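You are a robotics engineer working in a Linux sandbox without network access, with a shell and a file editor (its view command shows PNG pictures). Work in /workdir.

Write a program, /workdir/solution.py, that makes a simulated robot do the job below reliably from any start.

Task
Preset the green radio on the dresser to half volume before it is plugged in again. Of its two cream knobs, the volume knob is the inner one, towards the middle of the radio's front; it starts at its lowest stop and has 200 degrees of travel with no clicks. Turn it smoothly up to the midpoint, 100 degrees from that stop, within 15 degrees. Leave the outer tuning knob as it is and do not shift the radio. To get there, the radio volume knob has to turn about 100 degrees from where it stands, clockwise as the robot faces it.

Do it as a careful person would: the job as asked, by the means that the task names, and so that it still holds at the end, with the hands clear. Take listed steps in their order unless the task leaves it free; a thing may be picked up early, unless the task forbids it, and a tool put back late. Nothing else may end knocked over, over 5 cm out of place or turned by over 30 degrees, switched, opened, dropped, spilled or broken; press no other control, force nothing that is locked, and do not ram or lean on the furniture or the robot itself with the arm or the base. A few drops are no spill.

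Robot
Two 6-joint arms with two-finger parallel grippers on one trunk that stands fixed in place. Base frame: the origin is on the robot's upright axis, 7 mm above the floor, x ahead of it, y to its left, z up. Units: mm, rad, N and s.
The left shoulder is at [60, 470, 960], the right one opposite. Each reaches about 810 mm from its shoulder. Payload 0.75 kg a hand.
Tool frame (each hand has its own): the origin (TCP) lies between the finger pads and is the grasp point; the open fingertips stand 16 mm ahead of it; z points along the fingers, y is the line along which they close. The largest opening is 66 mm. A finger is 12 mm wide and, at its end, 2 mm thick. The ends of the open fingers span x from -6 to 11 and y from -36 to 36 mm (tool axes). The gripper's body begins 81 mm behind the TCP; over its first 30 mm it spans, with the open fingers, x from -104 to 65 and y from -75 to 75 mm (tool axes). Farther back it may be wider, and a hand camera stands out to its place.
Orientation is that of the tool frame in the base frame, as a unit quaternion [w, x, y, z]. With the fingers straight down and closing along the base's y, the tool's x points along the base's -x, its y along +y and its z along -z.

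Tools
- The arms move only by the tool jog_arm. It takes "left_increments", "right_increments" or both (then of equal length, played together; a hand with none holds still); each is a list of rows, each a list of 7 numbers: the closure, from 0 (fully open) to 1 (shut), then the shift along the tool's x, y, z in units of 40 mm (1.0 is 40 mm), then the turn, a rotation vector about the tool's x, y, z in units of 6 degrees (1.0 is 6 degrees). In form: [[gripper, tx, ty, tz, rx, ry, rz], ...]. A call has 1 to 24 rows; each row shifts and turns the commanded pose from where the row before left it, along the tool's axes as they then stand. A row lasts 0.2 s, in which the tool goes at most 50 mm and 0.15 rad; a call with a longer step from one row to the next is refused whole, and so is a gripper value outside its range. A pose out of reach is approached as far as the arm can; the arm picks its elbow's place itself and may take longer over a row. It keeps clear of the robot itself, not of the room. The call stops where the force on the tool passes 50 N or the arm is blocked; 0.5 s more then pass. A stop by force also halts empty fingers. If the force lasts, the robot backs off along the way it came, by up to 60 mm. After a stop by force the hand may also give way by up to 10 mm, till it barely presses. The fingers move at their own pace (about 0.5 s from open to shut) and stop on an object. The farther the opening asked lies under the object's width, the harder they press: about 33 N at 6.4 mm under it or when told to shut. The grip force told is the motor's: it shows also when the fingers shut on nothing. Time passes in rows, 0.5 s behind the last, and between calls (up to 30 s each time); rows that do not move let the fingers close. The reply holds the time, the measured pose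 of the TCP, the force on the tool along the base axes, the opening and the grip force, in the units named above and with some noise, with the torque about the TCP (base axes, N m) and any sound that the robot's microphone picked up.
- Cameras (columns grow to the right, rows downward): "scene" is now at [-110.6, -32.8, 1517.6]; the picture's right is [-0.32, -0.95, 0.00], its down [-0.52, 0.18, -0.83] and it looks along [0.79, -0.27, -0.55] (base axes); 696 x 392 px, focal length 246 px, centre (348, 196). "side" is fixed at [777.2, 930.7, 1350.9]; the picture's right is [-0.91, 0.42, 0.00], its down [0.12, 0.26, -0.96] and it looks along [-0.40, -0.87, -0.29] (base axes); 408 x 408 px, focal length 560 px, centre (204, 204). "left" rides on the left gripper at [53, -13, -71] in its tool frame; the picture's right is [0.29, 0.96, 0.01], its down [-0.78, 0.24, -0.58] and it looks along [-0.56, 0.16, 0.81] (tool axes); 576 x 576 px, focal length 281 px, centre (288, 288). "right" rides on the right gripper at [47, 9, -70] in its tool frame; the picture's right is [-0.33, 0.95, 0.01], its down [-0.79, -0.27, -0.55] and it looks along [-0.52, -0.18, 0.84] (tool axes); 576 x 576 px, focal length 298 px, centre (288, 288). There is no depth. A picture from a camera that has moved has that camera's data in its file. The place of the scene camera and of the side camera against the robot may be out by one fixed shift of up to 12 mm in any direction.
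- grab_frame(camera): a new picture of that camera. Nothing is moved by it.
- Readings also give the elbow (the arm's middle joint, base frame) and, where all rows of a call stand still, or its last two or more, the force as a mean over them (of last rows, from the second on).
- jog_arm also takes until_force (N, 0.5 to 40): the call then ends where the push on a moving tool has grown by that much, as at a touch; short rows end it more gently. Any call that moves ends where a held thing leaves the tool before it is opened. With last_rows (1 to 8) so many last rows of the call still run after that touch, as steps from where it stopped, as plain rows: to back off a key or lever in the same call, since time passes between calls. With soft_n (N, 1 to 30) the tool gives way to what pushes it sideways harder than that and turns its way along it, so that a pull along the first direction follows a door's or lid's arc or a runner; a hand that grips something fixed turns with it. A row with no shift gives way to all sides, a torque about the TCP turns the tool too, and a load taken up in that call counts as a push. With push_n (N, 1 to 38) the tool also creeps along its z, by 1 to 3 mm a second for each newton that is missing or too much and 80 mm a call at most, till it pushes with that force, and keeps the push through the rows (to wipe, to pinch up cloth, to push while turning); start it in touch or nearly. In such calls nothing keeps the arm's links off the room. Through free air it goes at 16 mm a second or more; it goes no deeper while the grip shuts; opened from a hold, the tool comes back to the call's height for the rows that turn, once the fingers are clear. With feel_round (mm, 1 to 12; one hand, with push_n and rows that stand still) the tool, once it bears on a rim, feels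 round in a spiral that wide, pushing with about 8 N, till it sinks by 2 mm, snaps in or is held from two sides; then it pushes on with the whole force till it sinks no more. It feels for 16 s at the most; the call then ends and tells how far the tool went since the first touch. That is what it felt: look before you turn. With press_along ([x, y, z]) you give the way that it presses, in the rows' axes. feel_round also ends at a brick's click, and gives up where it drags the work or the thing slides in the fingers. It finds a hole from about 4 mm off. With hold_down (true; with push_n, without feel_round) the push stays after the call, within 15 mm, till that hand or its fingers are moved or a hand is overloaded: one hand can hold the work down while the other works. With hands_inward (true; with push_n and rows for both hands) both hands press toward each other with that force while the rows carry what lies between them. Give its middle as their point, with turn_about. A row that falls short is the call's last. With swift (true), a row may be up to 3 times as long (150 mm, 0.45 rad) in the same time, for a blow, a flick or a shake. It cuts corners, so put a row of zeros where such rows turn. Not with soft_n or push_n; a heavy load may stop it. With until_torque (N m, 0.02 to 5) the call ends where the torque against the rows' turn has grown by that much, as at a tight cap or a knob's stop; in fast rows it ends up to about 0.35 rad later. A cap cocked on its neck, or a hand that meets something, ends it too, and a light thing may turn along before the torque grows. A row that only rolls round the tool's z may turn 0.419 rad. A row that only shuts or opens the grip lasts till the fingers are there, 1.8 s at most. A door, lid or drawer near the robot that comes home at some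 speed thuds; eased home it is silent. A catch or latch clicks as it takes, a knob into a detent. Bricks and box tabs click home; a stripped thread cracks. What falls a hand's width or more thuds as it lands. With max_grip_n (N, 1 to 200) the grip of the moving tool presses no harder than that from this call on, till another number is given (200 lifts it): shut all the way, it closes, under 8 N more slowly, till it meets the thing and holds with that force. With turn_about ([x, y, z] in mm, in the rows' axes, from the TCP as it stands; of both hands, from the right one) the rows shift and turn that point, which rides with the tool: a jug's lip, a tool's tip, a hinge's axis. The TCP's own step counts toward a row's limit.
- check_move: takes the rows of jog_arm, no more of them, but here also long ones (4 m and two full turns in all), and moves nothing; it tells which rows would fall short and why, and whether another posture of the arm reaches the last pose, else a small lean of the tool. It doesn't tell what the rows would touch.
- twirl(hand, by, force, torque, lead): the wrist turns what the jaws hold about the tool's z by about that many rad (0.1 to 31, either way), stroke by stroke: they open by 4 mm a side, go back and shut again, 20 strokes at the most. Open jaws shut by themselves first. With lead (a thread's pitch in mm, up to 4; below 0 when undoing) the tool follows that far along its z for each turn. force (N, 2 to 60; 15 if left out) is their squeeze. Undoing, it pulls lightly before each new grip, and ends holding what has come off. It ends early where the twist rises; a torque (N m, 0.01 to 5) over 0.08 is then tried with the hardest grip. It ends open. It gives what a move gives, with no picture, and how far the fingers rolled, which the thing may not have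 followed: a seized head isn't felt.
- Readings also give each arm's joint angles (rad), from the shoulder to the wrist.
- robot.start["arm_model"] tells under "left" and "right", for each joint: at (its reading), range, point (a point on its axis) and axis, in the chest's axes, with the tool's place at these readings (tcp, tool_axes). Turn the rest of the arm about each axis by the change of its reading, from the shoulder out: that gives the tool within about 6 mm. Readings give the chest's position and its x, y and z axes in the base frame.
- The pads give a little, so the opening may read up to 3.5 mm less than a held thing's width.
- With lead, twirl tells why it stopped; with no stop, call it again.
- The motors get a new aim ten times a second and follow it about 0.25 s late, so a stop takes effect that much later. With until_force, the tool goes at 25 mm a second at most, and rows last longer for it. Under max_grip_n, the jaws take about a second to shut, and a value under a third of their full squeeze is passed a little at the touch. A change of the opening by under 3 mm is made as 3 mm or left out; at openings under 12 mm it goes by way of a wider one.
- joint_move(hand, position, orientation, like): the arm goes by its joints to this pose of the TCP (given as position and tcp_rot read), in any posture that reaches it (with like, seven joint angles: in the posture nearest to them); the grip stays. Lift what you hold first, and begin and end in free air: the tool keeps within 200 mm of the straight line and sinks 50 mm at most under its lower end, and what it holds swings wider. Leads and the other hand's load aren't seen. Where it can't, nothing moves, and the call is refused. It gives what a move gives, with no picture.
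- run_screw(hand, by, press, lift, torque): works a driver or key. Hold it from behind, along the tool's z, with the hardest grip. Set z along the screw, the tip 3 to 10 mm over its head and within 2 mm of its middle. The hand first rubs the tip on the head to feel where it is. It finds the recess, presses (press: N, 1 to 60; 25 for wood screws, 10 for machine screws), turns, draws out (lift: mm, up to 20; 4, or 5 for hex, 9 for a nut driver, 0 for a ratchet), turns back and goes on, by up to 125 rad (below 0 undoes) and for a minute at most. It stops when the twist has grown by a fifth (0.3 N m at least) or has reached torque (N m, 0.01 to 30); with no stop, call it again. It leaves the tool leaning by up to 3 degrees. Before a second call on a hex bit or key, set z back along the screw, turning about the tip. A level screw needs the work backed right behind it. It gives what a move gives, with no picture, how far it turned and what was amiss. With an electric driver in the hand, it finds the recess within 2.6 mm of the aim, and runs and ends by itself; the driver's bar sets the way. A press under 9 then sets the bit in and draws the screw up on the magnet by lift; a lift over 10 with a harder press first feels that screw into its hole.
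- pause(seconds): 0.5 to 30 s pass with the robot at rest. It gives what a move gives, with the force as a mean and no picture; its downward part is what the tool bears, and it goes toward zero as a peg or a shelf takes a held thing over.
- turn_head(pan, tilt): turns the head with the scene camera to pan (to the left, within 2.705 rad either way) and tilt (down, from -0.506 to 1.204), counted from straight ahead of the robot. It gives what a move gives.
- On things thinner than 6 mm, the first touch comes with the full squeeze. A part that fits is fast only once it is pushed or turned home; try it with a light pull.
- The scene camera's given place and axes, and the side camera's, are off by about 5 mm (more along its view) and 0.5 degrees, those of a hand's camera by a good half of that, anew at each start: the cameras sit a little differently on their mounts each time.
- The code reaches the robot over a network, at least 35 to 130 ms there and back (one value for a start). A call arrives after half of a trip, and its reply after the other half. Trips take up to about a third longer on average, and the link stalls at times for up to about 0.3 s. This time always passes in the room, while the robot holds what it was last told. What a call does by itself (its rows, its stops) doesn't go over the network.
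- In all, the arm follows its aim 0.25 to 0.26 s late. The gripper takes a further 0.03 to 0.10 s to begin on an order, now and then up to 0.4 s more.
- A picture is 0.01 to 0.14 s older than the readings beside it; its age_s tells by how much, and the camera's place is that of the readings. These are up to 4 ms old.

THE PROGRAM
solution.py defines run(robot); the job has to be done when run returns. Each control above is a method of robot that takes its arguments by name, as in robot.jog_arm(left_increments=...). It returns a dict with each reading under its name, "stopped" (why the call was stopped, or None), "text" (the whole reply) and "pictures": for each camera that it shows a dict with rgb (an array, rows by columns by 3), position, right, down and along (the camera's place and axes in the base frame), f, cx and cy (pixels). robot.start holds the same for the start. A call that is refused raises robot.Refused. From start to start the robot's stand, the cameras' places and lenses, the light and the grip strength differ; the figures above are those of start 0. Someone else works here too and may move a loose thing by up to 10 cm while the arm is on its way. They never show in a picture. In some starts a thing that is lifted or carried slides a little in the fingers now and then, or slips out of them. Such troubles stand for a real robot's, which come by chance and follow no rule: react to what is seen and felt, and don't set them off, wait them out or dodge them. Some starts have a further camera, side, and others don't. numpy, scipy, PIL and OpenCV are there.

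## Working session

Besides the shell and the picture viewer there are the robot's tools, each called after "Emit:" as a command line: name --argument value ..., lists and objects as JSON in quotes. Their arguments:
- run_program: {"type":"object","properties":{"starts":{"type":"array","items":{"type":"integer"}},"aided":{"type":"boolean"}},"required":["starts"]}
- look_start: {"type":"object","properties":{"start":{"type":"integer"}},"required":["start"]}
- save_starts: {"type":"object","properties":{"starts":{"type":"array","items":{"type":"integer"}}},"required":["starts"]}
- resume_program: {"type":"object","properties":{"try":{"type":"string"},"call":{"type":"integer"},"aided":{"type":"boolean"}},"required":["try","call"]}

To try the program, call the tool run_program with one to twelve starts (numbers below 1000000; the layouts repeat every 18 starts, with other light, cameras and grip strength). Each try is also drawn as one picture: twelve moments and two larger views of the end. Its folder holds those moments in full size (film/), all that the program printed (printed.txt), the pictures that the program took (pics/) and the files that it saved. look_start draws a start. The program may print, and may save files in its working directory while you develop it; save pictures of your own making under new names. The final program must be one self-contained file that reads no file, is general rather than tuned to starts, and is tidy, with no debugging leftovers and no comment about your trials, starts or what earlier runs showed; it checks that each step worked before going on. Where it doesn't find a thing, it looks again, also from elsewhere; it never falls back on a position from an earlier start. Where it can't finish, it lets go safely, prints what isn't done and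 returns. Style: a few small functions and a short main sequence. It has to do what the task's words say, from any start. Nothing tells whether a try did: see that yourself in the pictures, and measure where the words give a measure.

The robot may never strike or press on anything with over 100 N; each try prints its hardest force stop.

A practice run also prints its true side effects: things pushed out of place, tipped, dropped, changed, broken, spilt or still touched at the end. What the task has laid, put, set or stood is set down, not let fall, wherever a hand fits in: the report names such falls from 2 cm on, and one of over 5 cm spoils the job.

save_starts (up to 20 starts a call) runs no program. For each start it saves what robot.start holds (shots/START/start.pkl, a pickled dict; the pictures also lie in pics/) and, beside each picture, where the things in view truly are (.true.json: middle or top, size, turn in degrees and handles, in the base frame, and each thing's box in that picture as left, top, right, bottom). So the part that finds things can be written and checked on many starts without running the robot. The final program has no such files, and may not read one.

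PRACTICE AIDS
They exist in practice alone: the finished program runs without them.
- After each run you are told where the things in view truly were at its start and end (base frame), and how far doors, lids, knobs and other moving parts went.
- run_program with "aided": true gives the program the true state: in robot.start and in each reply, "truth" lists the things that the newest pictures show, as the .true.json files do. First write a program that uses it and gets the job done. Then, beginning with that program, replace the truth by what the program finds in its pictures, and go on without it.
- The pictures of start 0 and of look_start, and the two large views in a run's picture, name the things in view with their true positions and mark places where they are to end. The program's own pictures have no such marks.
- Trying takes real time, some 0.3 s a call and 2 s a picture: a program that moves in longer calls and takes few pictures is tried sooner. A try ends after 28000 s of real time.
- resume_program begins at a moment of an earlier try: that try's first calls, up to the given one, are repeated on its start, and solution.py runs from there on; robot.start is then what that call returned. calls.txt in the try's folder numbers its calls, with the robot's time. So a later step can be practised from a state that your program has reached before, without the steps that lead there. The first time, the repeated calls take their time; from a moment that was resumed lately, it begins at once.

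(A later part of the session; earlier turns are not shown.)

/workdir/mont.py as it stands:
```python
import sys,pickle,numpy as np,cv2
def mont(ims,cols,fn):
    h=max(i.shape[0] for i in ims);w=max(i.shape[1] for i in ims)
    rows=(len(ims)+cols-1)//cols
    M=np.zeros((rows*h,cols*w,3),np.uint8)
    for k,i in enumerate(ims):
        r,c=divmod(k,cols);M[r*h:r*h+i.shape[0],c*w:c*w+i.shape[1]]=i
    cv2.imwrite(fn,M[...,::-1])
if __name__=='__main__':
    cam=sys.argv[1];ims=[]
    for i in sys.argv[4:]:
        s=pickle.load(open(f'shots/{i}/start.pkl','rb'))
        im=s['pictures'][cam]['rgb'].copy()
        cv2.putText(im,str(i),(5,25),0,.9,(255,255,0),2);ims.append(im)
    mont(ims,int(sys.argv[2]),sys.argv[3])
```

View /workdir/view/s_a.png

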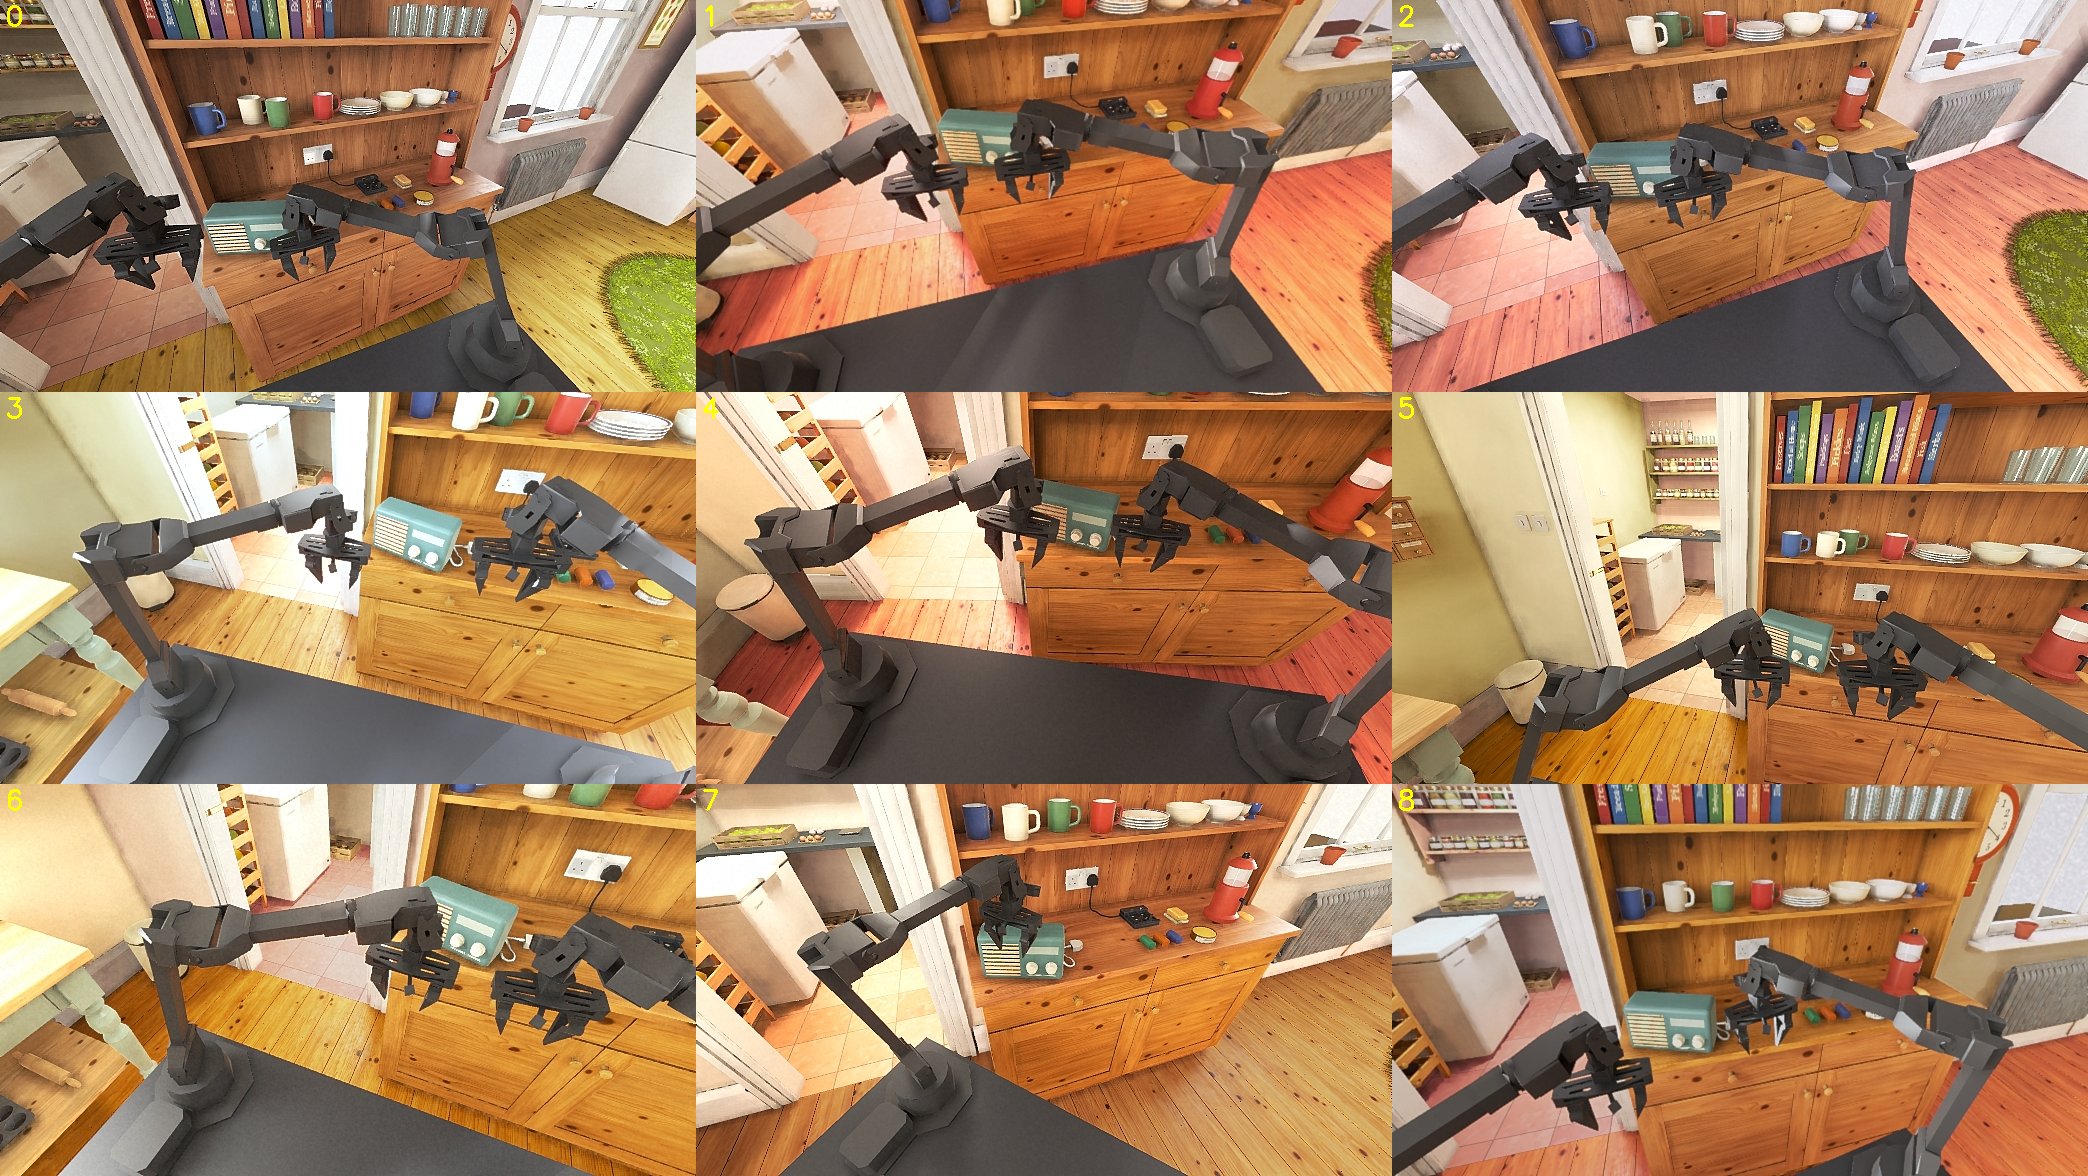

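View /workdir/view/s_b.png

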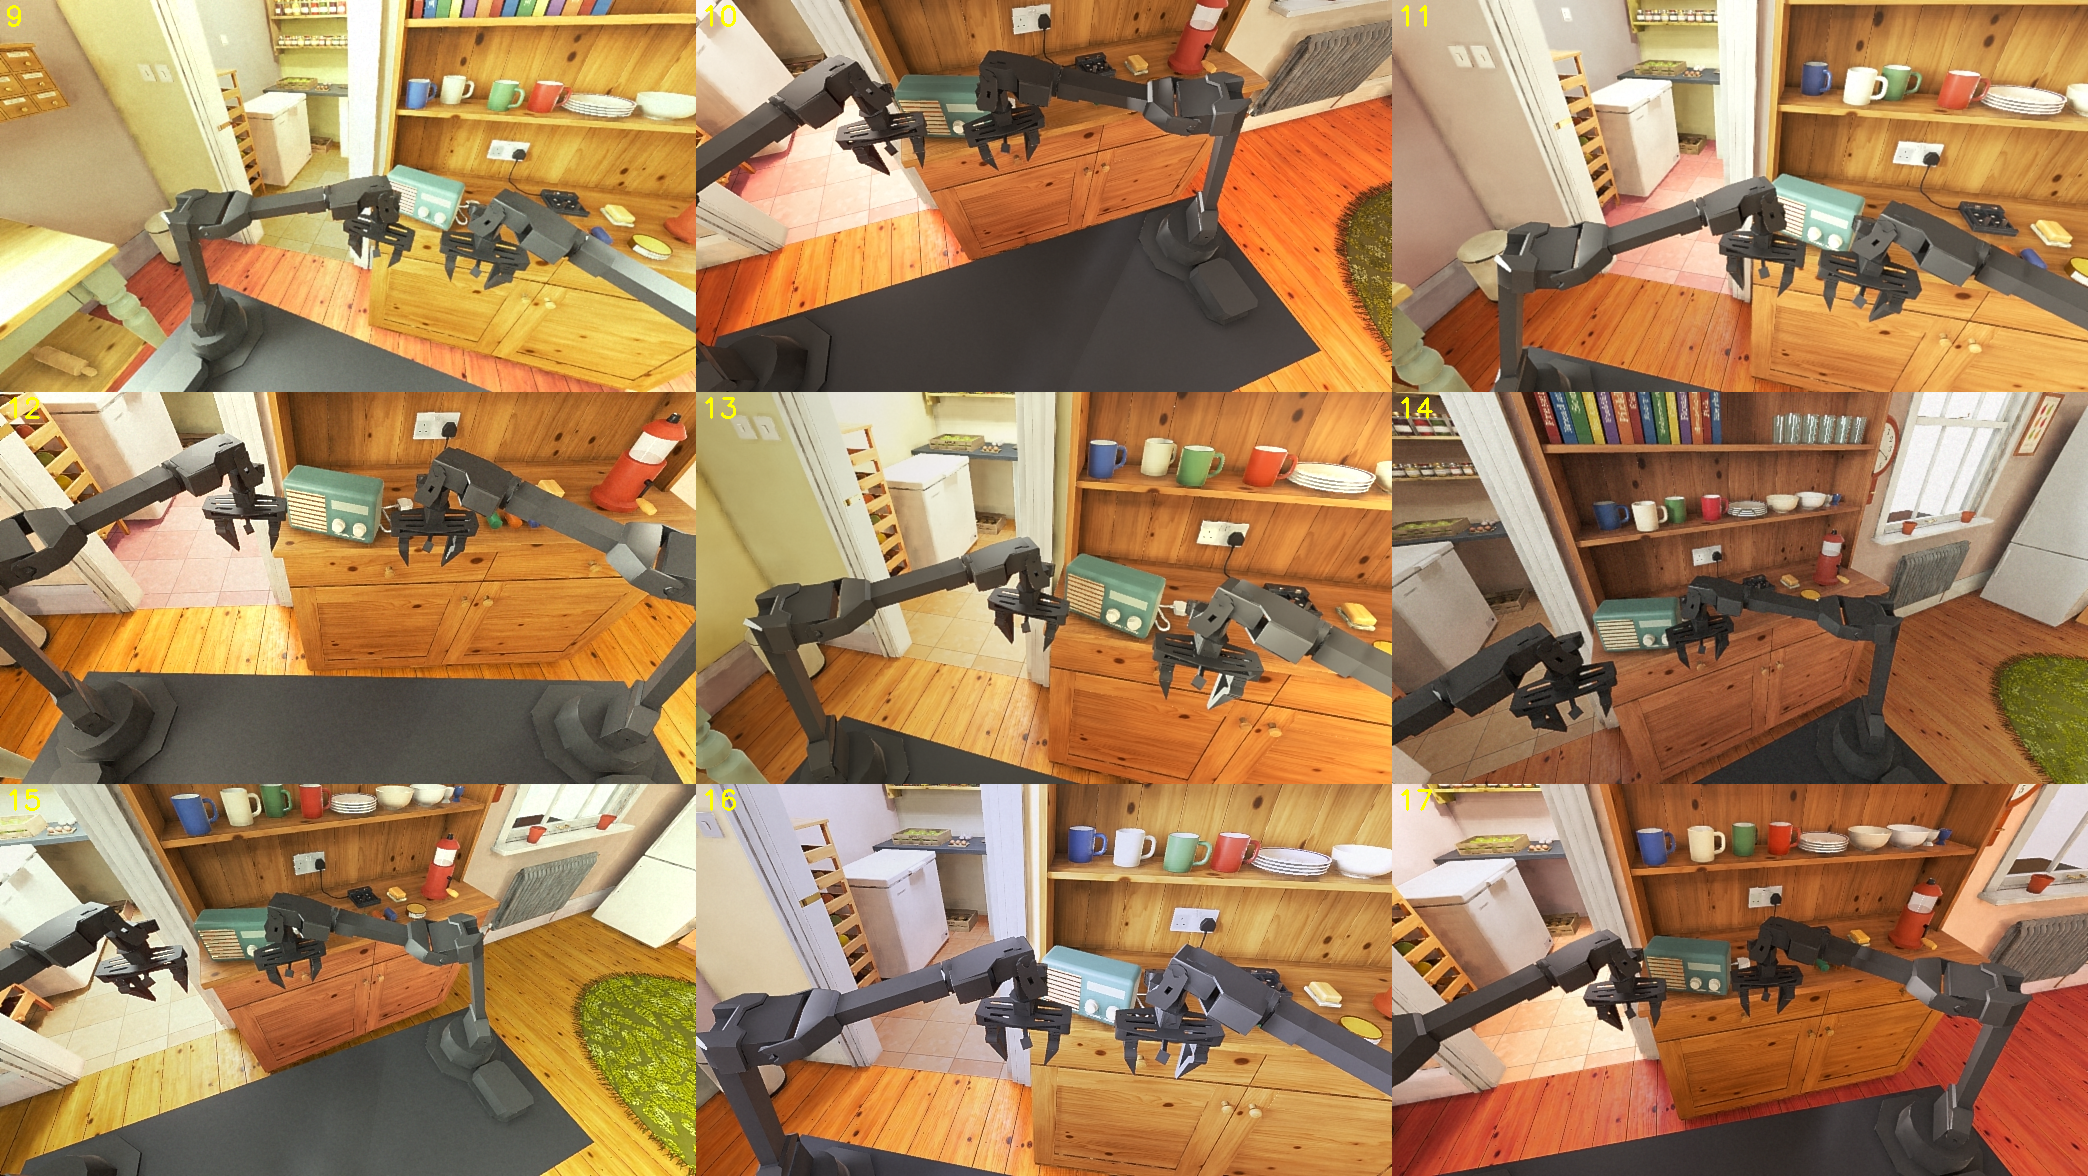

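```bash
cd /workdir; cat > util.py <<'E'
import pickle,json,glob,numpy as np,cv2
from scipy.spatial.transform import Rotation as Rot
def load(i):
    s=pickle.load(open(f'shots/{i}/start.pkl','rb'));T={}
    for f in glob.glob(f'shots/{i}/pics/*.true.json'):
        for t in json.load(open(f))['things']: T[t['name']]=t
    return s,T
def proj(p,X):
    d=np.asarray(X,float)-p['position'];z=d@p['along']
    return np.stack([p['cx']+p['f']*(d@p['right'])/z,p['cy']+p['f']*(d@p['down'])/z],-1)
def rect(p,o,u,v,nu,nv):
    g=o+np.arange(nu)[None,:,None]*u+np.arange(nv)[:,None,None]*v
    uv=(proj(p,g)-.5).astype(np.float32)
    return cv2.remap(p['rgb'],uv[...,0],uv[...,1],cv2.INTER_CUBIC)
E
cat > t1.py <<'E'
from util import *
from mont import mont
ims=[]
for i in range(18):
    s,T=load(i);p=s['pictures']['scene'];k=np.array(T['radio volume knob']['centre']);z=T['kitchen radio']['foot_top_z'][0]
    im=rect(p,np.array([k[0]+100,k[1]+160,z]),np.array([0,-1.,0]),np.array([-1.,0,0]),320,260)
    cv2.circle(im,(160,100),3,(255,0,255),-1)
    for r in (50,81): cv2.circle(im,(160,100),r,(0,0,255),1)
    cv2.putText(im,str(i),(5,25),0,.9,(255,255,0),2);ims.append(im)
mont(ims,6,'view/top.png')
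E
python3 t1.py
```

```text
(no output)
```

View /workdir/view/top.png

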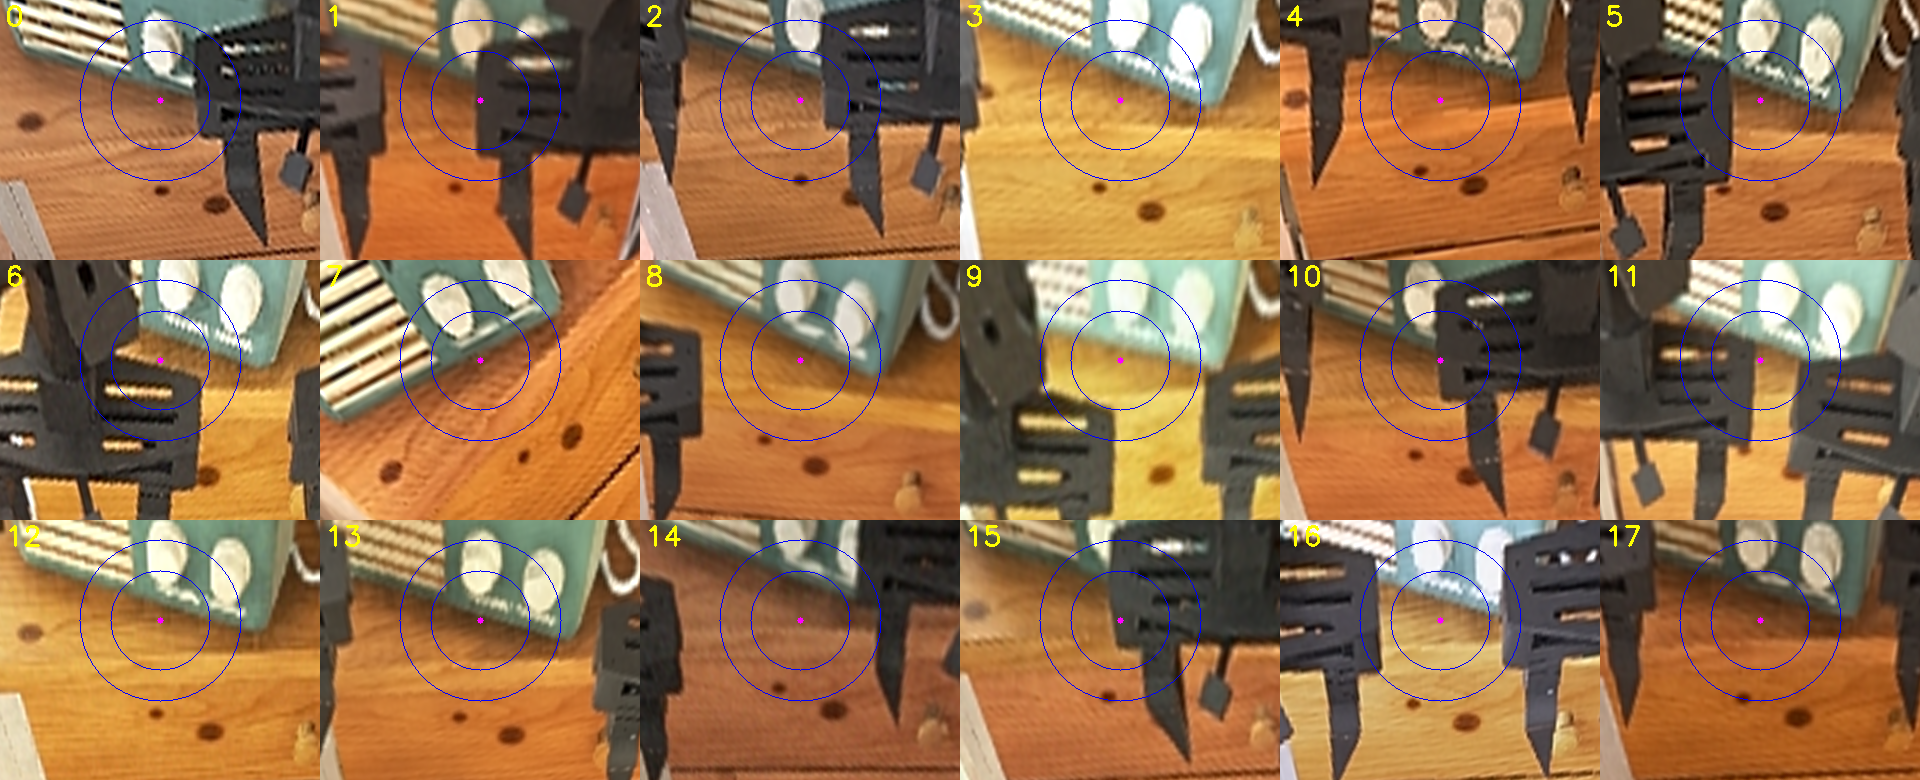

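Emit:
save_starts --starts '[18,19,20,21,22,23,24,25,26,27,28,29,30,31,32,33,34,35,43,61]'

```text
shots/18: start.pkl, pics/000_scene.true.json, pics/000_right.true.json, pics/000_left.true.json, pics/000_side.true.json
shots/19: start.pkl, pics/000_scene.true.json, pics/000_right.true.json, pics/000_left.true.json, pics/000_side.true.json
shots/20: start.pkl, pics/000_scene.true.json, pics/000_right.true.json, pics/000_left.true.json, pics/000_side.true.json
shots/21: start.pkl, pics/000_scene.true.json, pics/000_right.true.json, pics/000_left.true.json, pics/000_side.true.json
shots/22: start.pkl, pics/000_scene.true.json, pics/000_right.true.json, pics/000_left.true.json, pics/000_side.true.json
shots/23: start.pkl, pics/000_scene.true.json, pics/000_right.true.json, pics/000_left.true.json, pics/000_side.true.json
shots/24: start.pkl, pics/000_scene.true.json, pics/000_right.true.json, pics/000_left.true.json, pics/000_side.true.json
shots/25: start.pkl, pics/000_scene.true.json, pics/000_right.true.json, pics/000_left.true.json, pics/000_side.true.json
shots/26: start.pkl, pics/000_scene.true.json, pics/000_right.true.json, pics/000_left.true.json, pics/000_side.true.json
shots/27: start.pkl, pics/000_scene.true.json, pics/000_right.true.json, pics/000_left.true.json, pics/000_side.true.json
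shots/28: start.pkl, pics/000_scene.true.json, pics/000_right.true.json, pics/000_left.true.json, pics/000_side.true.json
shots/29: start.pkl, pics/000_scene.true.json, pics/000_right.true.json, pics/000_left.true.json, pics/000_side.true.json
shots/30: start.pkl, pics/000_scene.true.json, pics/000_right.true.json, pics/000_left.true.json, pics/000_side.true.json
shots/31: start.pkl, pics/000_scene.true.json, pics/000_right.true.json, pics/000_left.true.json, pics/000_side.true.json
shots/32: start.pkl, pics/000_scene.true.json, pics/000_right.true.json, pics/000_left.true.json, pics/000_side.true.json
shots/33: start.pkl, pics/000_scene.true.json, pics/000_right.true.json, pics/000_left.true.json, pics/000_side.true.json
shots/34: start.pkl, pics/000_scene.true.json, pics/000_right.true.json, pics/000_left.true.json, pics/000_side.true.json
shots/35: start.pkl, pics/000_scene.true.json, pics/000_right.true.json, pics/000_left.true.json, pics/000_side.true.json
shots/43: start.pkl, pics/000_scene.true.json, pics/000_right.true.json, pics/000_left.true.json, pics/000_side.true.json
shots/61: start.pkl, pics/000_scene.true.json, pics/000_right.true.json, pics/000_left.true.json, pics/000_side.true.json
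```

```bash
cd /workdir; cat > t2.py <<'E'
from util import *
import sys
for i in sorted(int(x.split('/')[1]) for x in glob.glob('shots/*')):
    s,T=load(i);k=T['radio volume knob'];p=s['pictures']['left']
    R=Rot.from_quat(s['left_tcp_rot'],scalar_first=True).as_matrix()
    print(i,i%18,k['centre'],T['kitchen radio']['yaw'],k['now'],T.get('radio tuning knob',{}).get('now'),np.round(s['left_position']),np.round(s['right_position']),s['pictures']['scene']['f'],p['f'],np.round(R.T@(p['position']-s['left_position'])),np.round(R.T@p['along'],2))
E
python3 t2.py
cat > kin.py <<'E'
import numpy as np
from scipy.spatial.transform import Rotation as Rot
from scipy.optimize import least_squares
def fk(m,q,chest=np.array([0,0,960.])):
    R=np.eye(3);t=np.zeros(3);pts=[]
    for a,p,q0,qi in zip(m['axis'],m['point'],m['at'],q):
        pts.append(R@p+t+chest)
        r=Rot.from_rotvec(np.array(a)*(qi-q0)).as_matrix()
        t=t+R@(p-r@p);R=R@r
    return R@m['tcp']+t+chest,R@np.array(m['tool_axes']).T,np.array(pts)
def iks(m,p,R,n=30):
    idx=[0,1,3,4,5,6];lo,hi=np.array(m['range'])[idx].T;out=[]
    rng=np.random.default_rng(0)
    def f(x):
        q=np.zeros(7);q[idx]=x;a,b,_=fk(m,q)
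        return np.r_[a-p,200*Rot.from_matrix(b@R.T).as_rotvec()]
    for _ in range(n):
        r=least_squares(f,rng.uniform(lo,hi),bounds=(lo,hi),max_nfev=60)
        if r.cost<.1 and not any(np.abs(r.x-o).max()<.05 for o in out): out.append(r.x)
    return out
E
cat > t3.py <<'E'
from util import *
from kin import *
np.set_printoptions(precision=2,suppress=True)
for i in (0,8,7):
    s,T=load(i);k=T['radio volume knob'];a=np.array(k['axis']);a/=np.linalg.norm(a)
    x=np.array([0,0,1.]);R0=np.stack([x,np.cross(a,x),a],1)
    for hand in ('left','right'):
      for back,roll in((120,0),(0,-50),(0,50)):
        R=R0@Rot.from_euler('z',roll,degrees=True).as_matrix()
        print(i,hand,back,roll,*[np.degrees(q).round() for q in iks(s['arm_model'][hand],k['centre']-a*back,R,12) if abs(q[0])<2])
E
python3 t3.py
```

```text
0 0 [536.0, 60.0, 950.0] -105.0 0.0 0.0 [ 293.  200. 1131.] [ 285.  -56. 1054.] 245.5 281.1 [ 54. -12. -70.] [-0.56  0.16  0.81]
1 1 [554.0, -24.0, 959.0] -111.0 0.0 0.0 [ 271.  103. 1065.] [ 270. -106. 1065.] 263.6 300.6 [ 47. -13. -68.] [-0.64  0.1   0.76]
2 2 [539.0, 39.0, 967.0] -106.0 0.0 0.0 [ 315.  164. 1072.] [ 280.  -76. 1071.] 266.2 282.2 [ 51. -11. -74.] [-0.6   0.22  0.77]
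3 3 [604.0, -16.0, 953.0] -111.0 0.0 0.0 [ 315.  164. 1059.] [ 308. -175. 1111.] 271.5 317.6 [ 52. -11. -74.] [-0.55  0.11  0.83]
4 4 [538.0, 12.0, 947.0] -103.0 0.0 0.0 [ 265.  119. 1089.] [ 331. -127. 1053.] 272.5 275.7 [ 49.  -6. -69.] [-0.52  0.21  0.83]
5 5 [626.0, -68.0, 957.0] -111.0 0.0 0.0 [ 285.   57. 1097.] [ 297. -194. 1103.] 245.8 304.4 [ 53. -17. -72.] [-0.55  0.22  0.81]
6 6 [617.0, 23.0, 956.0] -110.0 0.0 0.0 [ 272.  101. 1061.] [ 268. -110. 1061.] 313.4 268.3 [ 52. -14. -71.] [-0.5   0.2   0.84]
7 7 [468.0, 410.0, 962.0] -63.0 0.0 0.0 [ 365.  401. 1104.] [ 395. -470. 1036.] 280.6 331.4 [ 46. -13. -70.] [-0.58  0.21  0.79]
8 8 [579.0, -108.0, 950.0] -117.0 0.0 0.0 [ 286.   50. 1056.] [ 327. -260. 1096.] 295.0 306.6 [ 52. -18. -73.] [-0.53  0.09  0.84]
9 9 [607.0, 26.0, 964.0] -104.0 0.0 0.0 [ 265.  120. 1071.] [ 275.  -92. 1070.] 239.7 303.9 [ 55. -12. -72.] [-0.63  0.12  0.77]
10 10 [549.0, 8.0, 947.0] -110.0 0.0 0.0 [ 333.  123. 1053.] [ 276.  -89. 1053.] 272.9 290.9 [ 55. -15. -71.] [-0.5   0.16  0.85]
11 11 [572.0, -39.0, 960.0] -110.0 0.0 0.0 [ 282.   69. 1065.] [ 270. -107. 1065.] 299.3 294.4 [ 53. -11. -71.] [-0.64  0.17  0.75]
12 12 [558.0, 46.0, 953.0] -107.0 0.0 0.0 [ 363.  209. 1059.] [ 325. -141. 1059.] 309.7 305.2 [ 54. -17. -74.] [-0.56  0.16  0.81]
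13 13 [563.0, 12.0, 964.0] -107.0 0.0 0.0 [ 311.  171. 1070.] [ 263. -124. 1070.] 311.1 268.0 [ 53. -11. -72.] [-0.63  0.16  0.76]
14 14 [572.0, -39.0, 966.0] -110.0 0.0 0.0 [ 270.  107. 1072.] [ 316. -160. 1073.] 245.2 316.0 [ 55. -10. -73.] [-0.54  0.08  0.84]
15 15 [567.0, 50.0, 960.0] -107.0 0.0 0.0 [ 347.  234. 1067.] [ 284.  -62. 1064.] 239.3 265.3 [ 54.  -9. -68.] [-0.63  0.16  0.76]
16 16 [574.0, 9.0, 960.0] -107.0 0.0 0.0 [ 265.  117. 1088.] [ 271. -105. 1095.] 321.5 274.8 [ 50. -12. -70.] [-0.57  0.1   0.81]
17 17 [565.0, 9.0, 949.0] -107.0 0.0 0.0 [ 326.  140. 1054.] [ 323. -146. 1055.] 271.1 293.8 [ 55. -14. -74.] [-0.59  0.21  0.78]
18 0 [536.0, 60.0, 950.0] -105.0 0.0 0.0 [ 308.  175. 1055.] [ 275.  -92. 1055.] 248.8 303.7 [ 49.  -9. -73.] [-0.57  0.17  0.8 ]
19 1 [554.0, -24.0, 959.0] -111.0 0.0 0.0 [ 274.   98. 1096.] [ 264. -120. 1092.] 260.0 284.3 [ 48. -16. -73.] [-0.59  0.09  0.8 ]
20 2 [539.0, 39.0, 967.0] -106.0 0.0 0.0 [ 262.  127. 1125.] [ 270. -106. 1072.] 298.1 302.7 [ 51. -17. -70.] [-0.63  0.23  0.74]
21 3 [604.0, -16.0, 953.0] -111.0 0.0 0.0 [ 322.  150. 1059.] [ 308. -175. 1059.] 242.2 304.5 [ 52. -16. -75.] [-0.57  0.21  0.79]
22 4 [538.0, 12.0, 947.0] -103.0 0.0 0.0 [ 334.  120. 1052.] [ 268. -111. 1099.] 318.4 268.4 [ 50. -13. -70.] [-0.6   0.19  0.78]
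23 5 [626.0, -68.0, 957.0] -111.0 0.0 0.0 [ 278.   84. 1063.] [ 313. -166. 1062.] 309.4 267.4 [ 55. -10. -71.] [-0.55  0.13  0.83]
24 6 [617.0, 23.0, 956.0] -110.0 0.0 0.0 [ 306.  179. 1061.] [ 262. -124. 1109.] 266.7 331.7 [ 49. -17. -72.] [-0.62  0.16  0.77]
25 7 [468.0, 410.0, 962.0] -63.0 0.0 0.0 [ 249.  337. 1177.] [ 395. -470. 1036.] 246.3 295.9 [ 52. -11. -68.] [-0.61  0.2   0.76]
26 8 [579.0, -108.0, 950.0] -117.0 0.0 0.0 [ 281.   74. 1056.] [ 350. -229. 1056.] 278.6 281.7 [ 53. -10. -73.] [-0.6   0.11  0.79]
27 9 [607.0, 26.0, 964.0] -104.0 0.0 0.0 [ 261.  128. 1097.] [ 277.  -88. 1070.] 241.5 271.9 [ 57. -18. -74.] [-0.52  0.12  0.85]
28 10 [549.0, 8.0, 947.0] -110.0 0.0 0.0 [ 364.  205. 1054.] [ 335. -114. 1052.] 287.6 270.0 [ 50. -18. -74.] [-0.61  0.22  0.76]
29 11 [572.0, -39.0, 960.0] -110.0 0.0 0.0 [ 274.   96. 1103.] [ 270. -107. 1065.] 268.1 300.2 [ 50. -13. -74.] [-0.57  0.18  0.8 ]
30 12 [558.0, 46.0, 953.0] -107.0 0.0 0.0 [ 327.  137. 1058.] [ 280.  -76. 1094.] 273.8 327.0 [ 56. -12. -72.] [-0.54  0.2   0.82]
31 13 [563.0, 12.0, 964.0] -107.0 0.0 0.0 [ 266.  118. 1070.] [ 266. -116. 1104.] 260.0 317.4 [ 59. -16. -74.] [-0.53  0.17  0.83]
32 14 [572.0, -39.0, 966.0] -110.0 0.0 0.0 [ 278.   82. 1071.] [ 303. -184. 1116.] 234.9 303.3 [ 49. -18. -69.] [-0.59  0.22  0.78]
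33 15 [567.0, 50.0, 960.0] -107.0 0.0 0.0 [ 319.  155. 1066.] [ 282.  -70. 1065.] 273.0 313.5 [ 48. -17. -73.] [-0.6   0.23  0.77]
34 16 [574.0, 10.0, 960.0] -107.0 0.0 0.0 [ 318.  157. 1066.] [ 268. -112. 1104.] 270.5 301.2 [ 58. -13. -74.] [-0.62  0.18  0.77]
35 17 [565.0, 9.0, 949.0] -107.0 0.0 0.0 [ 264.  122. 1091.] [ 328. -134. 1055.] 259.5 302.2 [ 55. -15. -72.] [-0.55  0.22  0.81]
43 7 [468.0, 410.0, 962.0] -63.0 0.0 0.0 [ 356.  478. 1097.] [ 396. -470. 1036.] 280.9 269.1 [ 52. -12. -72.] [-0.58  0.1   0.81]
61 7 [468.0, 410.0, 962.0] -63.0 0.0 0.0 [ 364.  478. 1146.] [ 396. -470. 1036.] 311.4 268.2 [ 52. -15. -68.] [-0.57  0.1   0.82]
0 left 120 0 [ 63.  29. 116.  54. -68. 152.] [  63.   29.  116. -126.   68.  -28.]
0 left 0 -50 [  52.   40.   93.   49.  -54. -163.] [  52.   40.   93. -131.   54.   17.]
0 left 0 50 [ 52.  40.  93.  48. -54.  97.] [  52.   40.   93. -132.   54.  -83.]
0 right 120 0
0 right 0 -50
0 right 0 50
8 left 120 0 [ 62.  45.  82.  49. -49. 143.] [  62.   45.   82. -131.   49.  -37.]
8 left 0 -50 [ 55.  69.  33.  69. -30. 164.] [  55.   69.   33. -111.   30.  -16.]
8 left 0 50 [ 55.  69.  33.  69. -30.  64.] [  55.   69.   33. -111.   30. -116.]
8 right 120 0 [ 65.  57.  57.  91. -92. 114.] [ 65.  57.  57. -89.  92. -66.]
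8 right 0 -50 [ 53.  59.  53.  86. -81.  62.] [  53.   59.   53.  -94.   81. -118.]
8 right 0 50 [ 53.  59.  53.  86. -81. 162.] [ 53.  59.  53. -94.  81. -18.]
7 left 120 0 [ 59.  13. 145. -94.  88. -22.] [ 59.  13. 145.  86. -88. 158.]
7 left 0 -50 [  33.   16.  137.   63.  -77. -153.] [  33.   16.  137. -117.   77.   27.]
7 left 0 50 [ 33.  16. 137.  63. -77. 107.] [  33.   16.  137. -117.   77.  -73.]
7 right 120 0
7 right 0 -50
7 right 0 50
```

```bash
cd /workdir; cat > solution.py <<'E'
import pickle, numpy as np
from scipy.spatial.transform import Rotation as Rot
np.set_printoptions(precision=2,suppress=True)
LOG=[]
def pose(r,h): return np.array(r[h+'_position']),Rot.from_quat(r[h+'_tcp_rot'],scalar_first=True)
def rows(p0,R0,p1,R1,g,step=30,turn=.12):
    rv=(R0.inv()*R1).as_rotvec();n=int(max(np.linalg.norm(p1-p0)/step,np.linalg.norm(rv)/turn))+1
    return [[g,*((R0*Rot.from_rotvec(rv*i/n)).inv().apply((p1-p0)/n)/40),*(np.degrees(rv/n)/6)] for i in range(n)]
def run(robot):
    s=robot.start;T={t['name']:t for t in s['truth']} if isinstance(s['truth'],list) else None
    k=T['radio volume knob'];a=np.array(k['axis']);a/=np.linalg.norm(a);c=np.array(k['centre'])
    cmd={h:pose(s,h) for h in('left','right')}
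    def go(h,p,R,g=0,**kw):
        rr=rows(*cmd[h],np.array(p,float),R,g,**kw)
        for i in range(0,len(rr),24): r=robot.jog_arm(**{h+'_increments':[[float(v) for v in x] for x in rr[i:i+24]]})
        cmd[h]=(np.array(p,float),R);rep(r,h);return r
    def rep(r,h='left'):
        q,Q=pose(r,h)
        print(r['time_s'],h,'err',q-cmd[h][0],np.degrees((cmd[h][1].inv()*Q).as_rotvec()),r['stopped'],r[h+'_wrist_force'],r[h+'_torque'],r[h+'_width'],r[h+'_finger_force'],list(r['pictures']),np.degrees(r[h+'_joint angles']).round())
    def snap(c,tag):
        r=robot.grab_frame(camera=c);LOG.append((tag,r));print('  snap',tag,[(t['name'],t['centre'],t.get('now')) for t in r['truth'] if 'knob' in t['name']]);return r
    r=go('right',[230,-400,1150],cmd['right'][1]);print(r['text'])
    go('left',[230,400,1150],cmd['left'][1])
    r=robot.turn_head(pan=0.1,tilt=0.65);print(list(r['pictures']))
    r=snap('scene','scene');print(r['text'])
    x=np.array([0,0,1.]);R0=Rot.from_matrix(np.stack([x,np.cross(a,x),a],1))
    p=c-130*a+[0,0,20]
    r=robot.joint_move(hand='left',position=p.tolist(),orientation=R0.as_quat(scalar_first=True).tolist(),like=[1.0,.5,0,2,-2.1,1.2,-.5])
    cmd['left']=(p,R0);rep(r);print(r['text'])
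    snap('left','130');snap('scene','s130')
    for d in(90,60,40):
        go('left',c-d*a,R0,step=10);snap('left',str(d))
    for ang in (-50,0,50,0):
        go('left',c-40*a,R0*Rot.from_euler('z',ang,degrees=True));snap('left','40r%d'%ang)
    for dz in (2,4,6,4,2,0,0,0):
        go('left',c-40*a+[0,0,dz],R0)
    for dy in (2,4,6,4,2,0):
        go('left',c-40*a+[0,dy,0],R0)
    go('left',c-40*a,R0,g=1);snap('left','shut');snap('side','side');snap('scene','s40')
    go('left',c-40*a,R0,g=.5);snap('left','half')
    pickle.dump(LOG,open('log.pkl','wb'))
E
```

```text
(no output)
```

Emit:
run_program --starts '[0]' --aided true

```text
start 0: the program ran to its end; ended at 38 s after 41 calls; force stops 0; side effects: none; picture: runs/003_start0/film.png
truly, at the start (base frame, mm): radio volume knob middle [536.0, 60.0, 950.0], turned to 0.0 degrees (shut 0.0, open 200.0); radio tuning knob middle [521.0, 2.0, 950.0], turned to 0.0 degrees (shut 0.0, open 280.0); kitchen radio middle [603.0, 76.0, 973.0], turned -105.0 degrees; radio cord middle [651.0, -68.0, 907.0]; radio plug middle [668.0, -136.0, 904.0], turned 169.0 degrees
truly, at the end (base frame, mm): radio volume knob middle [536.0, 60.0, 950.0], turned to 0.0 degrees (shut 0.0, open 200.0); radio tuning knob middle [521.0, 2.0, 950.0], turned to 0.0 degrees (shut 0.0, open 280.0); kitchen radio middle [603.0, 76.0, 973.0], turned -105.0 degrees; radio cord middle [651.0, -68.0, 907.0]; radio plug middle [668.0, -136.0, 904.0], turned 169.0 degrees; left dresser drawer middle [681.0, -83.0, 771.0], slid to 0.0 (shut 0.0, open 323.0)
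truly, parts that move: radio volume knob turns from 0 (shut) to 200 (open) degrees: 0 at the start, 0 to 0 on the way, 0 at the end; radio tuning knob turns from 0 (shut) to 280 (open) degrees: 0 at the start, 0 to 0 on the way, 0 at the end; left dresser drawer slides from 0 (shut) to 323 (open) mm: 0 at the start, 0 to 0 on the way, 0 at the end
.1 0.0 [] [  55.   36.    0.  102. -130.   59.  -32.]
27.2 left err [ -0.97   2.62 -13.9 ] [ 0.07 -1.2   1.07] None [-4.6, 5.2, 0.8] [-0.07, -0.15, 0.15] 66.1 0.0 [] [  55.   36.    0.  102. -130.   59.  -32.]
28.0 left err [ -0.97   2.22 -11.6 ] [ 0.15 -1.19  0.99] None [-1.9, 2.9, 2.4] [-0.01, 0.27, 0.02] 66.1 0.1 [] [  55.   36.    0.  102. -130.   59.  -32.]
28.9 left err [-0.77  2.02 -9.1 ] [ 0.07 -1.    0.77] None [-3.1, 3.6, 3.7] [0.06, 0.38, -0.06] 66.1 0.0 [] [  55.   36.    0.  102. -131.   59.  -31.]
29.7 left err [-0.77  2.02 -9.1 ] [-0.09 -1.    0.77] None [-4.1, 2.7, 4.9] [0.04, 0.39, -0.07] 66.1 0.0 [] [  55.   36.    0.  102. -131.   59.  -31.]
30.5 left err [-0.77  2.02 -9.1 ] [ 0.07 -1.    0.77] None [-4.5, 4.3, 5.1] [0.07, 0.37, -0.08] 66.1 0.0 [] [  55.   36.    0.  102. -131.   59.  -31.]
31.3 left err [-0.37  0.32 -8.8 ] [-0.02 -0.91  0.7 ] None [-1.8, 0.4, 2.9] [0.0, 0.38, -0.09] 66.1 0.1 [] [  55.   36.    0.  102. -131.   59.  -31.]
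32.1 left err [ 0.73 -0.68 -8.4 ] [-0.09 -0.79  0.47] None [4.2, -6.4, 2.6] [0.03, 0.36, -0.02] 66.1 0.1 [] [  55.   36.    0.  102. -131.   59.  -31.]
32.9 left err [ -0.07  -1.58 -10.  ] [-0.01 -0.8   0.55] None [4.6, -7.3, 2.5] [0.03, 0.37, -0.07] 66.1 0.0 [] [  55.   36.    0.  103. -131.   59.  -31.]
33.7 left err [ -0.07   0.42 -10.  ] [-0.01 -0.8   0.55] None [0.6, 0.0, 3.9] [0.09, 0.24, -0.2] 66.1 0.0 [] [  55.   36.    0.  103. -131.   59.  -31.]
34.5 left err [ -0.77   1.92 -10.2 ] [ 0.07 -0.79  0.47] None [-0.4, 2.8, 2.5] [0.06, 0.21, -0.27] 66.1 0.0 [] [  55.   36.    0.  103. -131.   59.  -31.]
35.3 left err [ -1.97   3.22 -10.6 ] [-0.01 -0.99  0.69] None [-7.5, 11.3, 5.0] [0.05, 0.21, -0.24] 66.1 0.1 [] [  55.   36.    0.  103. -131.   59.  -31.]
36.5 left err [ -1.57   3.22 -10.5 ] [ 0.15 -1.15  0.67] None [-5.0, 8.8, 3.8] [0.05, 0.26, -0.21] 0.0 25.1 [] [  55.   36.    0.  102. -130.   59.  -31.]
  snap shut [('radio volume knob', [536.0, 60.0, 950.0], 0.0), ('radio tuning knob', [521.0, 2.0, 950.0], 0.0)]
  snap side [('radio volume knob', [536.0, 60.0, 950.0], 0.0), ('radio tuning knob', [521.0, 2.0, 950.0], 0.0)]
  snap s40 [('radio volume knob', [536.0, 60.0, 950.0], 0.0), ('radio tuning knob', [521.0, 2.0, 950.0], 0.0)]
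37.9 left err [ -1.77   3.22 -10.2 ] [ 0.23 -0.98  0.61] None [-5.5, 8.8, 3.9] [0.11, 0.23, -0.27] 33.0 0.1 [] [  55.   36.    0.  102. -130.   59.  -31.]
  snap half [('radio volume knob', [536.0, 60.0, 950.0], 0.0), ('radio tuning knob', [521.0, 2.0, 950.0], 0.0)]
```

```bash
cd /workdir/runs/003_start0; ls . pics; head -c 7000 printed.txt | grep -v '^right_\|^chest'
```

```text
.:
calls.txt
film
film.png
log.pkl
pics
printed.txt
solution.py

pics:
000_left.json
000_left.png
000_right.json
000_right.png
000_scene.json
000_scene.png
000_side.json
000_side.png
005_scene.json
005_scene.png
007_left.json
007_left.png
008_scene.json
008_scene.png
010_left.json
010_left.png
012_left.json
012_left.png
014_left.json
014_left.png
017_left.json
017_left.png
019_left.json
019_left.png
021_left.json
021_left.png
024_left.json
024_left.png
042_left.json
042_left.png
043_side.json
043_side.png
044_scene.json
044_scene.png
046_left.json
046_left.png
3.2 right err [ 2.3 -0.1 -1.3] [-0.8   0.11 -0.23] None [8.5, 5.0, 7.7] [0.05, -0.34, -0.06] 66.1 0.0 [] [ 22. -30.   0. 100.   0. 110.  22.]
time_s: 3.2
left_position: [292.6, 200.2, 1130.9]
left_tcp_rot: [-0.004, 0.0, 1.0, 0.005]
left_wrist_force: [1.0, -1.7, 2.7]
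left_torque: [0.18, 0.19, 0.08]
left_width: 66.1
left_finger_force: 0.0
left_joint angles: [0.859, 0.028, 0.0, 1.3, 0.0, 1.827, 0.859]
left_elbow: [104.0, 418.9, 1257.9]
right joints allow a turn about the tool's z of: [2.618, -3.316]
head pan, tilt: [-0.328, 0.585]
5.4 left err [ 3.3 -2.8 -1.5] [ 0.46 -0.12  0.12] None [8.4, -5.2, 9.8] [-0.03, -0.33, 0.09] 66.1 0.1 [] [ 23. -29.   0. 100.   0. 109.  23.]
[]
  snap scene [('radio volume knob', [536.0, 60.0, 950.0], 0.0)]
taken
10.1 left err [ 1.79  1.56 -0.8 ] [ 0.63 -0.34 -0.53] None [0.6, -2.8, 4.3] [-0.12, -0.2, 0.27] 66.1 0.0 [] [  64.   25.    0.  117. -123.   67.  -30.]
time_s: 10.1
left_position: [411.9, 94.0, 969.2]
left_tcp_rot: [0.088, 0.704, -0.082, 0.699]
left_wrist_force: [0.6, -2.8, 4.3]
left_torque: [-0.12, -0.2, 0.27]
left_width: 66.1
left_finger_force: 0.0
left_joint angles: [1.122, 0.435, 0.0, 2.047, -2.145, 1.166, -0.532]
left_elbow: [138.2, 308.1, 1206.9]
head pan, tilt: [0.099, 0.648]
  snap 130 [('radio volume knob', [536.0, 60.0, 950.0], 0.0), ('radio tuning knob', [521.0, 2.0, 950.0], 0.0)]
  snap s130 [('radio volume knob', [536.0, 60.0, 950.0], 0.0), ('radio tuning knob', [521.0, 2.0, 950.0], 0.0)]
11.9 left err [-2.05  3.24 -6.6 ] [ 0.23 -0.84  0.79] None [-8.8, 11.8, 5.5] [-0.1, -0.21, 0.27] 66.1 0.0 [] [  60.   31.    0.  112. -127.   65.  -30.]
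  snap 90 [('radio volume knob', [536.0, 60.0, 950.0], 0.0), ('radio tuning knob', [521.0, 2.0, 950.0], 0.0)]
13.3 left err [-2.6   3.23 -6.5 ] [ 0.23 -0.96  0.45] None [-9.9, 11.6, 5.6] [-0.19, -0.2, 0.26] 66.1 0.0 [] [  57.   34.    0.  107. -129.   61.  -30.]
  snap 60 [('radio volume knob', [536.0, 60.0, 950.0], 0.0), ('radio tuning knob', [521.0, 2.0, 950.0], 0.0)]
14.6 left err [-2.97  2.02 -7.4 ] [ 0.39 -0.96  0.45] None [-10.3, 13.0, 5.1] [-0.13, -0.17, 0.3] 66.1 0.0 [] [  55.   36.    0.  102. -130.   59.  -32.]
  snap 40 [('radio volume knob', [536.0, 60.0, 950.0], 0.0), ('radio tuning knob', [521.0, 2.0, 950.0], 0.0)]
16.9 left err [-1.47  2.42 -8.8 ] [ 1.01 -0.45  0.97] None [-5.9, 6.7, 3.2] [-0.08, -0.2, 0.25] 66.1 0.1 [] [  55.   36.    0.  102. -130.   59.   18.]
  snap 40r-50 [('radio volume knob', [536.0, 60.0, 950.0], 0.0), ('radio tuning knob', [521.0, 2.0, 950.0], 0.0)]
19.2 left err [-0.97  2.42 -8.6 ] [ 0.07 -1.08  0.11] None [-2.7, 4.1, 3.7] [-0.1, -0.05, 0.19] 66.1 0.0 [] [  55.   36.    0.  102. -130.   59.  -31.]
  snap 40r0 [('radio volume knob', [536.0, 60.0, 950.0], 0.0), ('radio tuning knob', [521.0, 2.0, 950.0], 0.0)]
21.6 left err [-1.17  2.72 -8.4 ] [-0.56 -0.84  0.05] None [-5.4, 10.2, 4.5] [0.08, 0.14, -0.18] 66.1 0.0 [] [  55.   36.    0.  102. -130.   59.  -81.]
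  snap 40r50 [('radio volume knob', [536.0, 60.0, 950.0], 0.0), ('radio tuning knob', [521.0, 2.0, 950.0], 0.0)]
23.9 left err [-1.37  2.02 -8.9 ] [ 0.07 -0.86  0.95] None [-2.9, 5.5, 5.5] [0.15, 0.25, -0.15] 66.1 0.1 [] [  55.   36.    0.  102. -130.   59.  -32.]
  snap 40r0 [('radio volume knob', [536.0, 60.0, 950.0], 0.0), ('radio tuning knob', [521.0, 2.0, 950.0], 0.0)]
24.8 left err [ -1.37   2.12 -10.8 ] [ 0.07 -0.84  0.79] None [-7.0, 11.0, 3.3] [-0.06, -0.25, 0.01] 66.1 0.2 [] [  55.   36.    0.  102. -130.   59.  -31.]
25.6 left err [ -1.27   2.42 -13.2 ] [ 0.15 -1.01  0.85] None [-0.8, 2.2, -1.0] [-0.06, -0.29, 0.04] 66.1 0.1 [] [  55.   36.    0.  102. -130.   59.  -32.]
26.4 left err [ -0.97   2.62 -15.8 ] [ 0.23 -1.2   1.07] None [-2.3, 2.8, -0.6] [-0.04, -0.33, 0.07] 66.1 0.0 [] [  55.   36.    0.  102. -130.   59.  -32.]
27.2 left err [ -0.97   2.62 -13.9 ] [ 0.07 -1.2   1.07] None [-4.6, 5.2, 0.8] [-0.07, -0.15, 0.15] 66.1 0.0 [] [  55.   36.    0.  102. -130.   59.  -32.]
28.0 left err [ -0.97   2.22 -11.6 ] [ 0.15 -1.19  0.99] None [-1.9, 2.9, 2.4] [-0.01, 0.27, 0.02] 66.1 0.1 [] [  55.   36.    0.  102. -130.   59.  -32.]
28.9 left err [-0.77  2.02 -9.1 ] [ 0.07 -1.    0.77] None [-3.1, 3.6, 3.7] [0.06, 0.38, -0.06] 66.1 0.0 [] [  55.   36.    0.  102. -131.   59.  -31.]
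29.7 left err [-0.77  2.02 -9.1 ] [-0.09 -1.    0.77] None [-4.1, 2.7, 4.9] [0.04, 0.39, -0.07] 66.1 0.0 [] [  55.   36.    0.  102. -131.   59.  -31.]
30.5 left err [-0.77  2.02 -9.1 ] [ 0.07 -1.    0.77] None [-4.5, 4.3, 5.1] [0.07, 0.37, -0.08] 66.1 0.0 [] [  55.   36.    0.  102. -131.   59.  -31.]
31.3 left err [-0.37  0.32 -8.8 ] [-0.02 -0.91  0.7 ] None [-1.8, 0.4, 2.9] [0.0, 0.38, -0.09] 66.1 0.1 [] [  55.   36.    0.  102. -131.   59.  -31.]
32.1 left err [ 0.73 -0.68 -8.4 ] [-0.09 -0.79  0.47] None [4.2, -6.4, 2.6] [0.03, 0.36, -0.02] 66.1 0.1 [] [  55.   36.    0.  102. -131.   59.  -31.]
32.9 left err [ -0.07  -1.58 -10.  ] [-0.01 -0.8   0.55] None [4.6, -7.3, 2.5] [0.03, 0.37, -0.07] 66.1 0.0 [] [  55.   36.    0.  103. -131.   59.  -31.]
33.7 left err [ -0.07   0.42 -10.  ] [-0.01 -0.8   0.55] None [0.6, 0.0, 3.9] [0.09, 0.24, -0.2] 66.1 0.0 [] [  55.   36.    0.  103. -131.   59.  -31.]
34.5 left err [ -0.77   1.92 -10.2 ] [ 0.07 -0.79  0.47] None [-0.4, 2.8, 2.5] [0.06, 0.21, -0.27] 66.1 0.0 [] [  55.   36.    0.  103. -131.   59.  -31.]
35.3 left err [ -1.97   3.22 -10.6 ] [-0.01 -0.99  0.69] None [-7.5, 11.3, 5.0] [0.05, 0.21, -0.24] 66.1 0.1 [] [  55.   36.    0.  103. -131.   59.  -31.]
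36.5 left err [ -1.57   3.22 -10.5 ] [ 0.15 -1.15  0.67] None [-5.0, 8.8, 3.8] [0.05, 0.26, -0.21] 0.0 25.1 [] [  55.   36.    0.  102. -130.   59.  -31.]
  snap shut [('radio volume knob', [536.0, 60.0, 950.0], 0.0), ('radio tuning knob', [521.0, 2.0, 950.0], 0.0)]
  snap side [('radio volume knob', [536.0, 60.0, 950.0], 0.0), ('radio tuning knob', [521.0, 2.0, 950.0], 0.0)]
  snap s40 [('radio volume knob', [536.0, 60.0, 950.0], 0.0), ('radio tuning knob', [521.0, 2.0, 950.0], 0.0)]
37.9 left err [ -1.77   3.22 -10.2 ] [ 0.23 -0.98  0.61] None [-5.5, 8.8, 3.9] [0.11, 0.23, -0.27] 33.0 0.1 [] [  55.   36.    0.  102. -130.   59.  -31.]
  snap half [('radio volume knob', [536.0, 60.0, 950.0], 0.0), ('radio tuning knob', [
```

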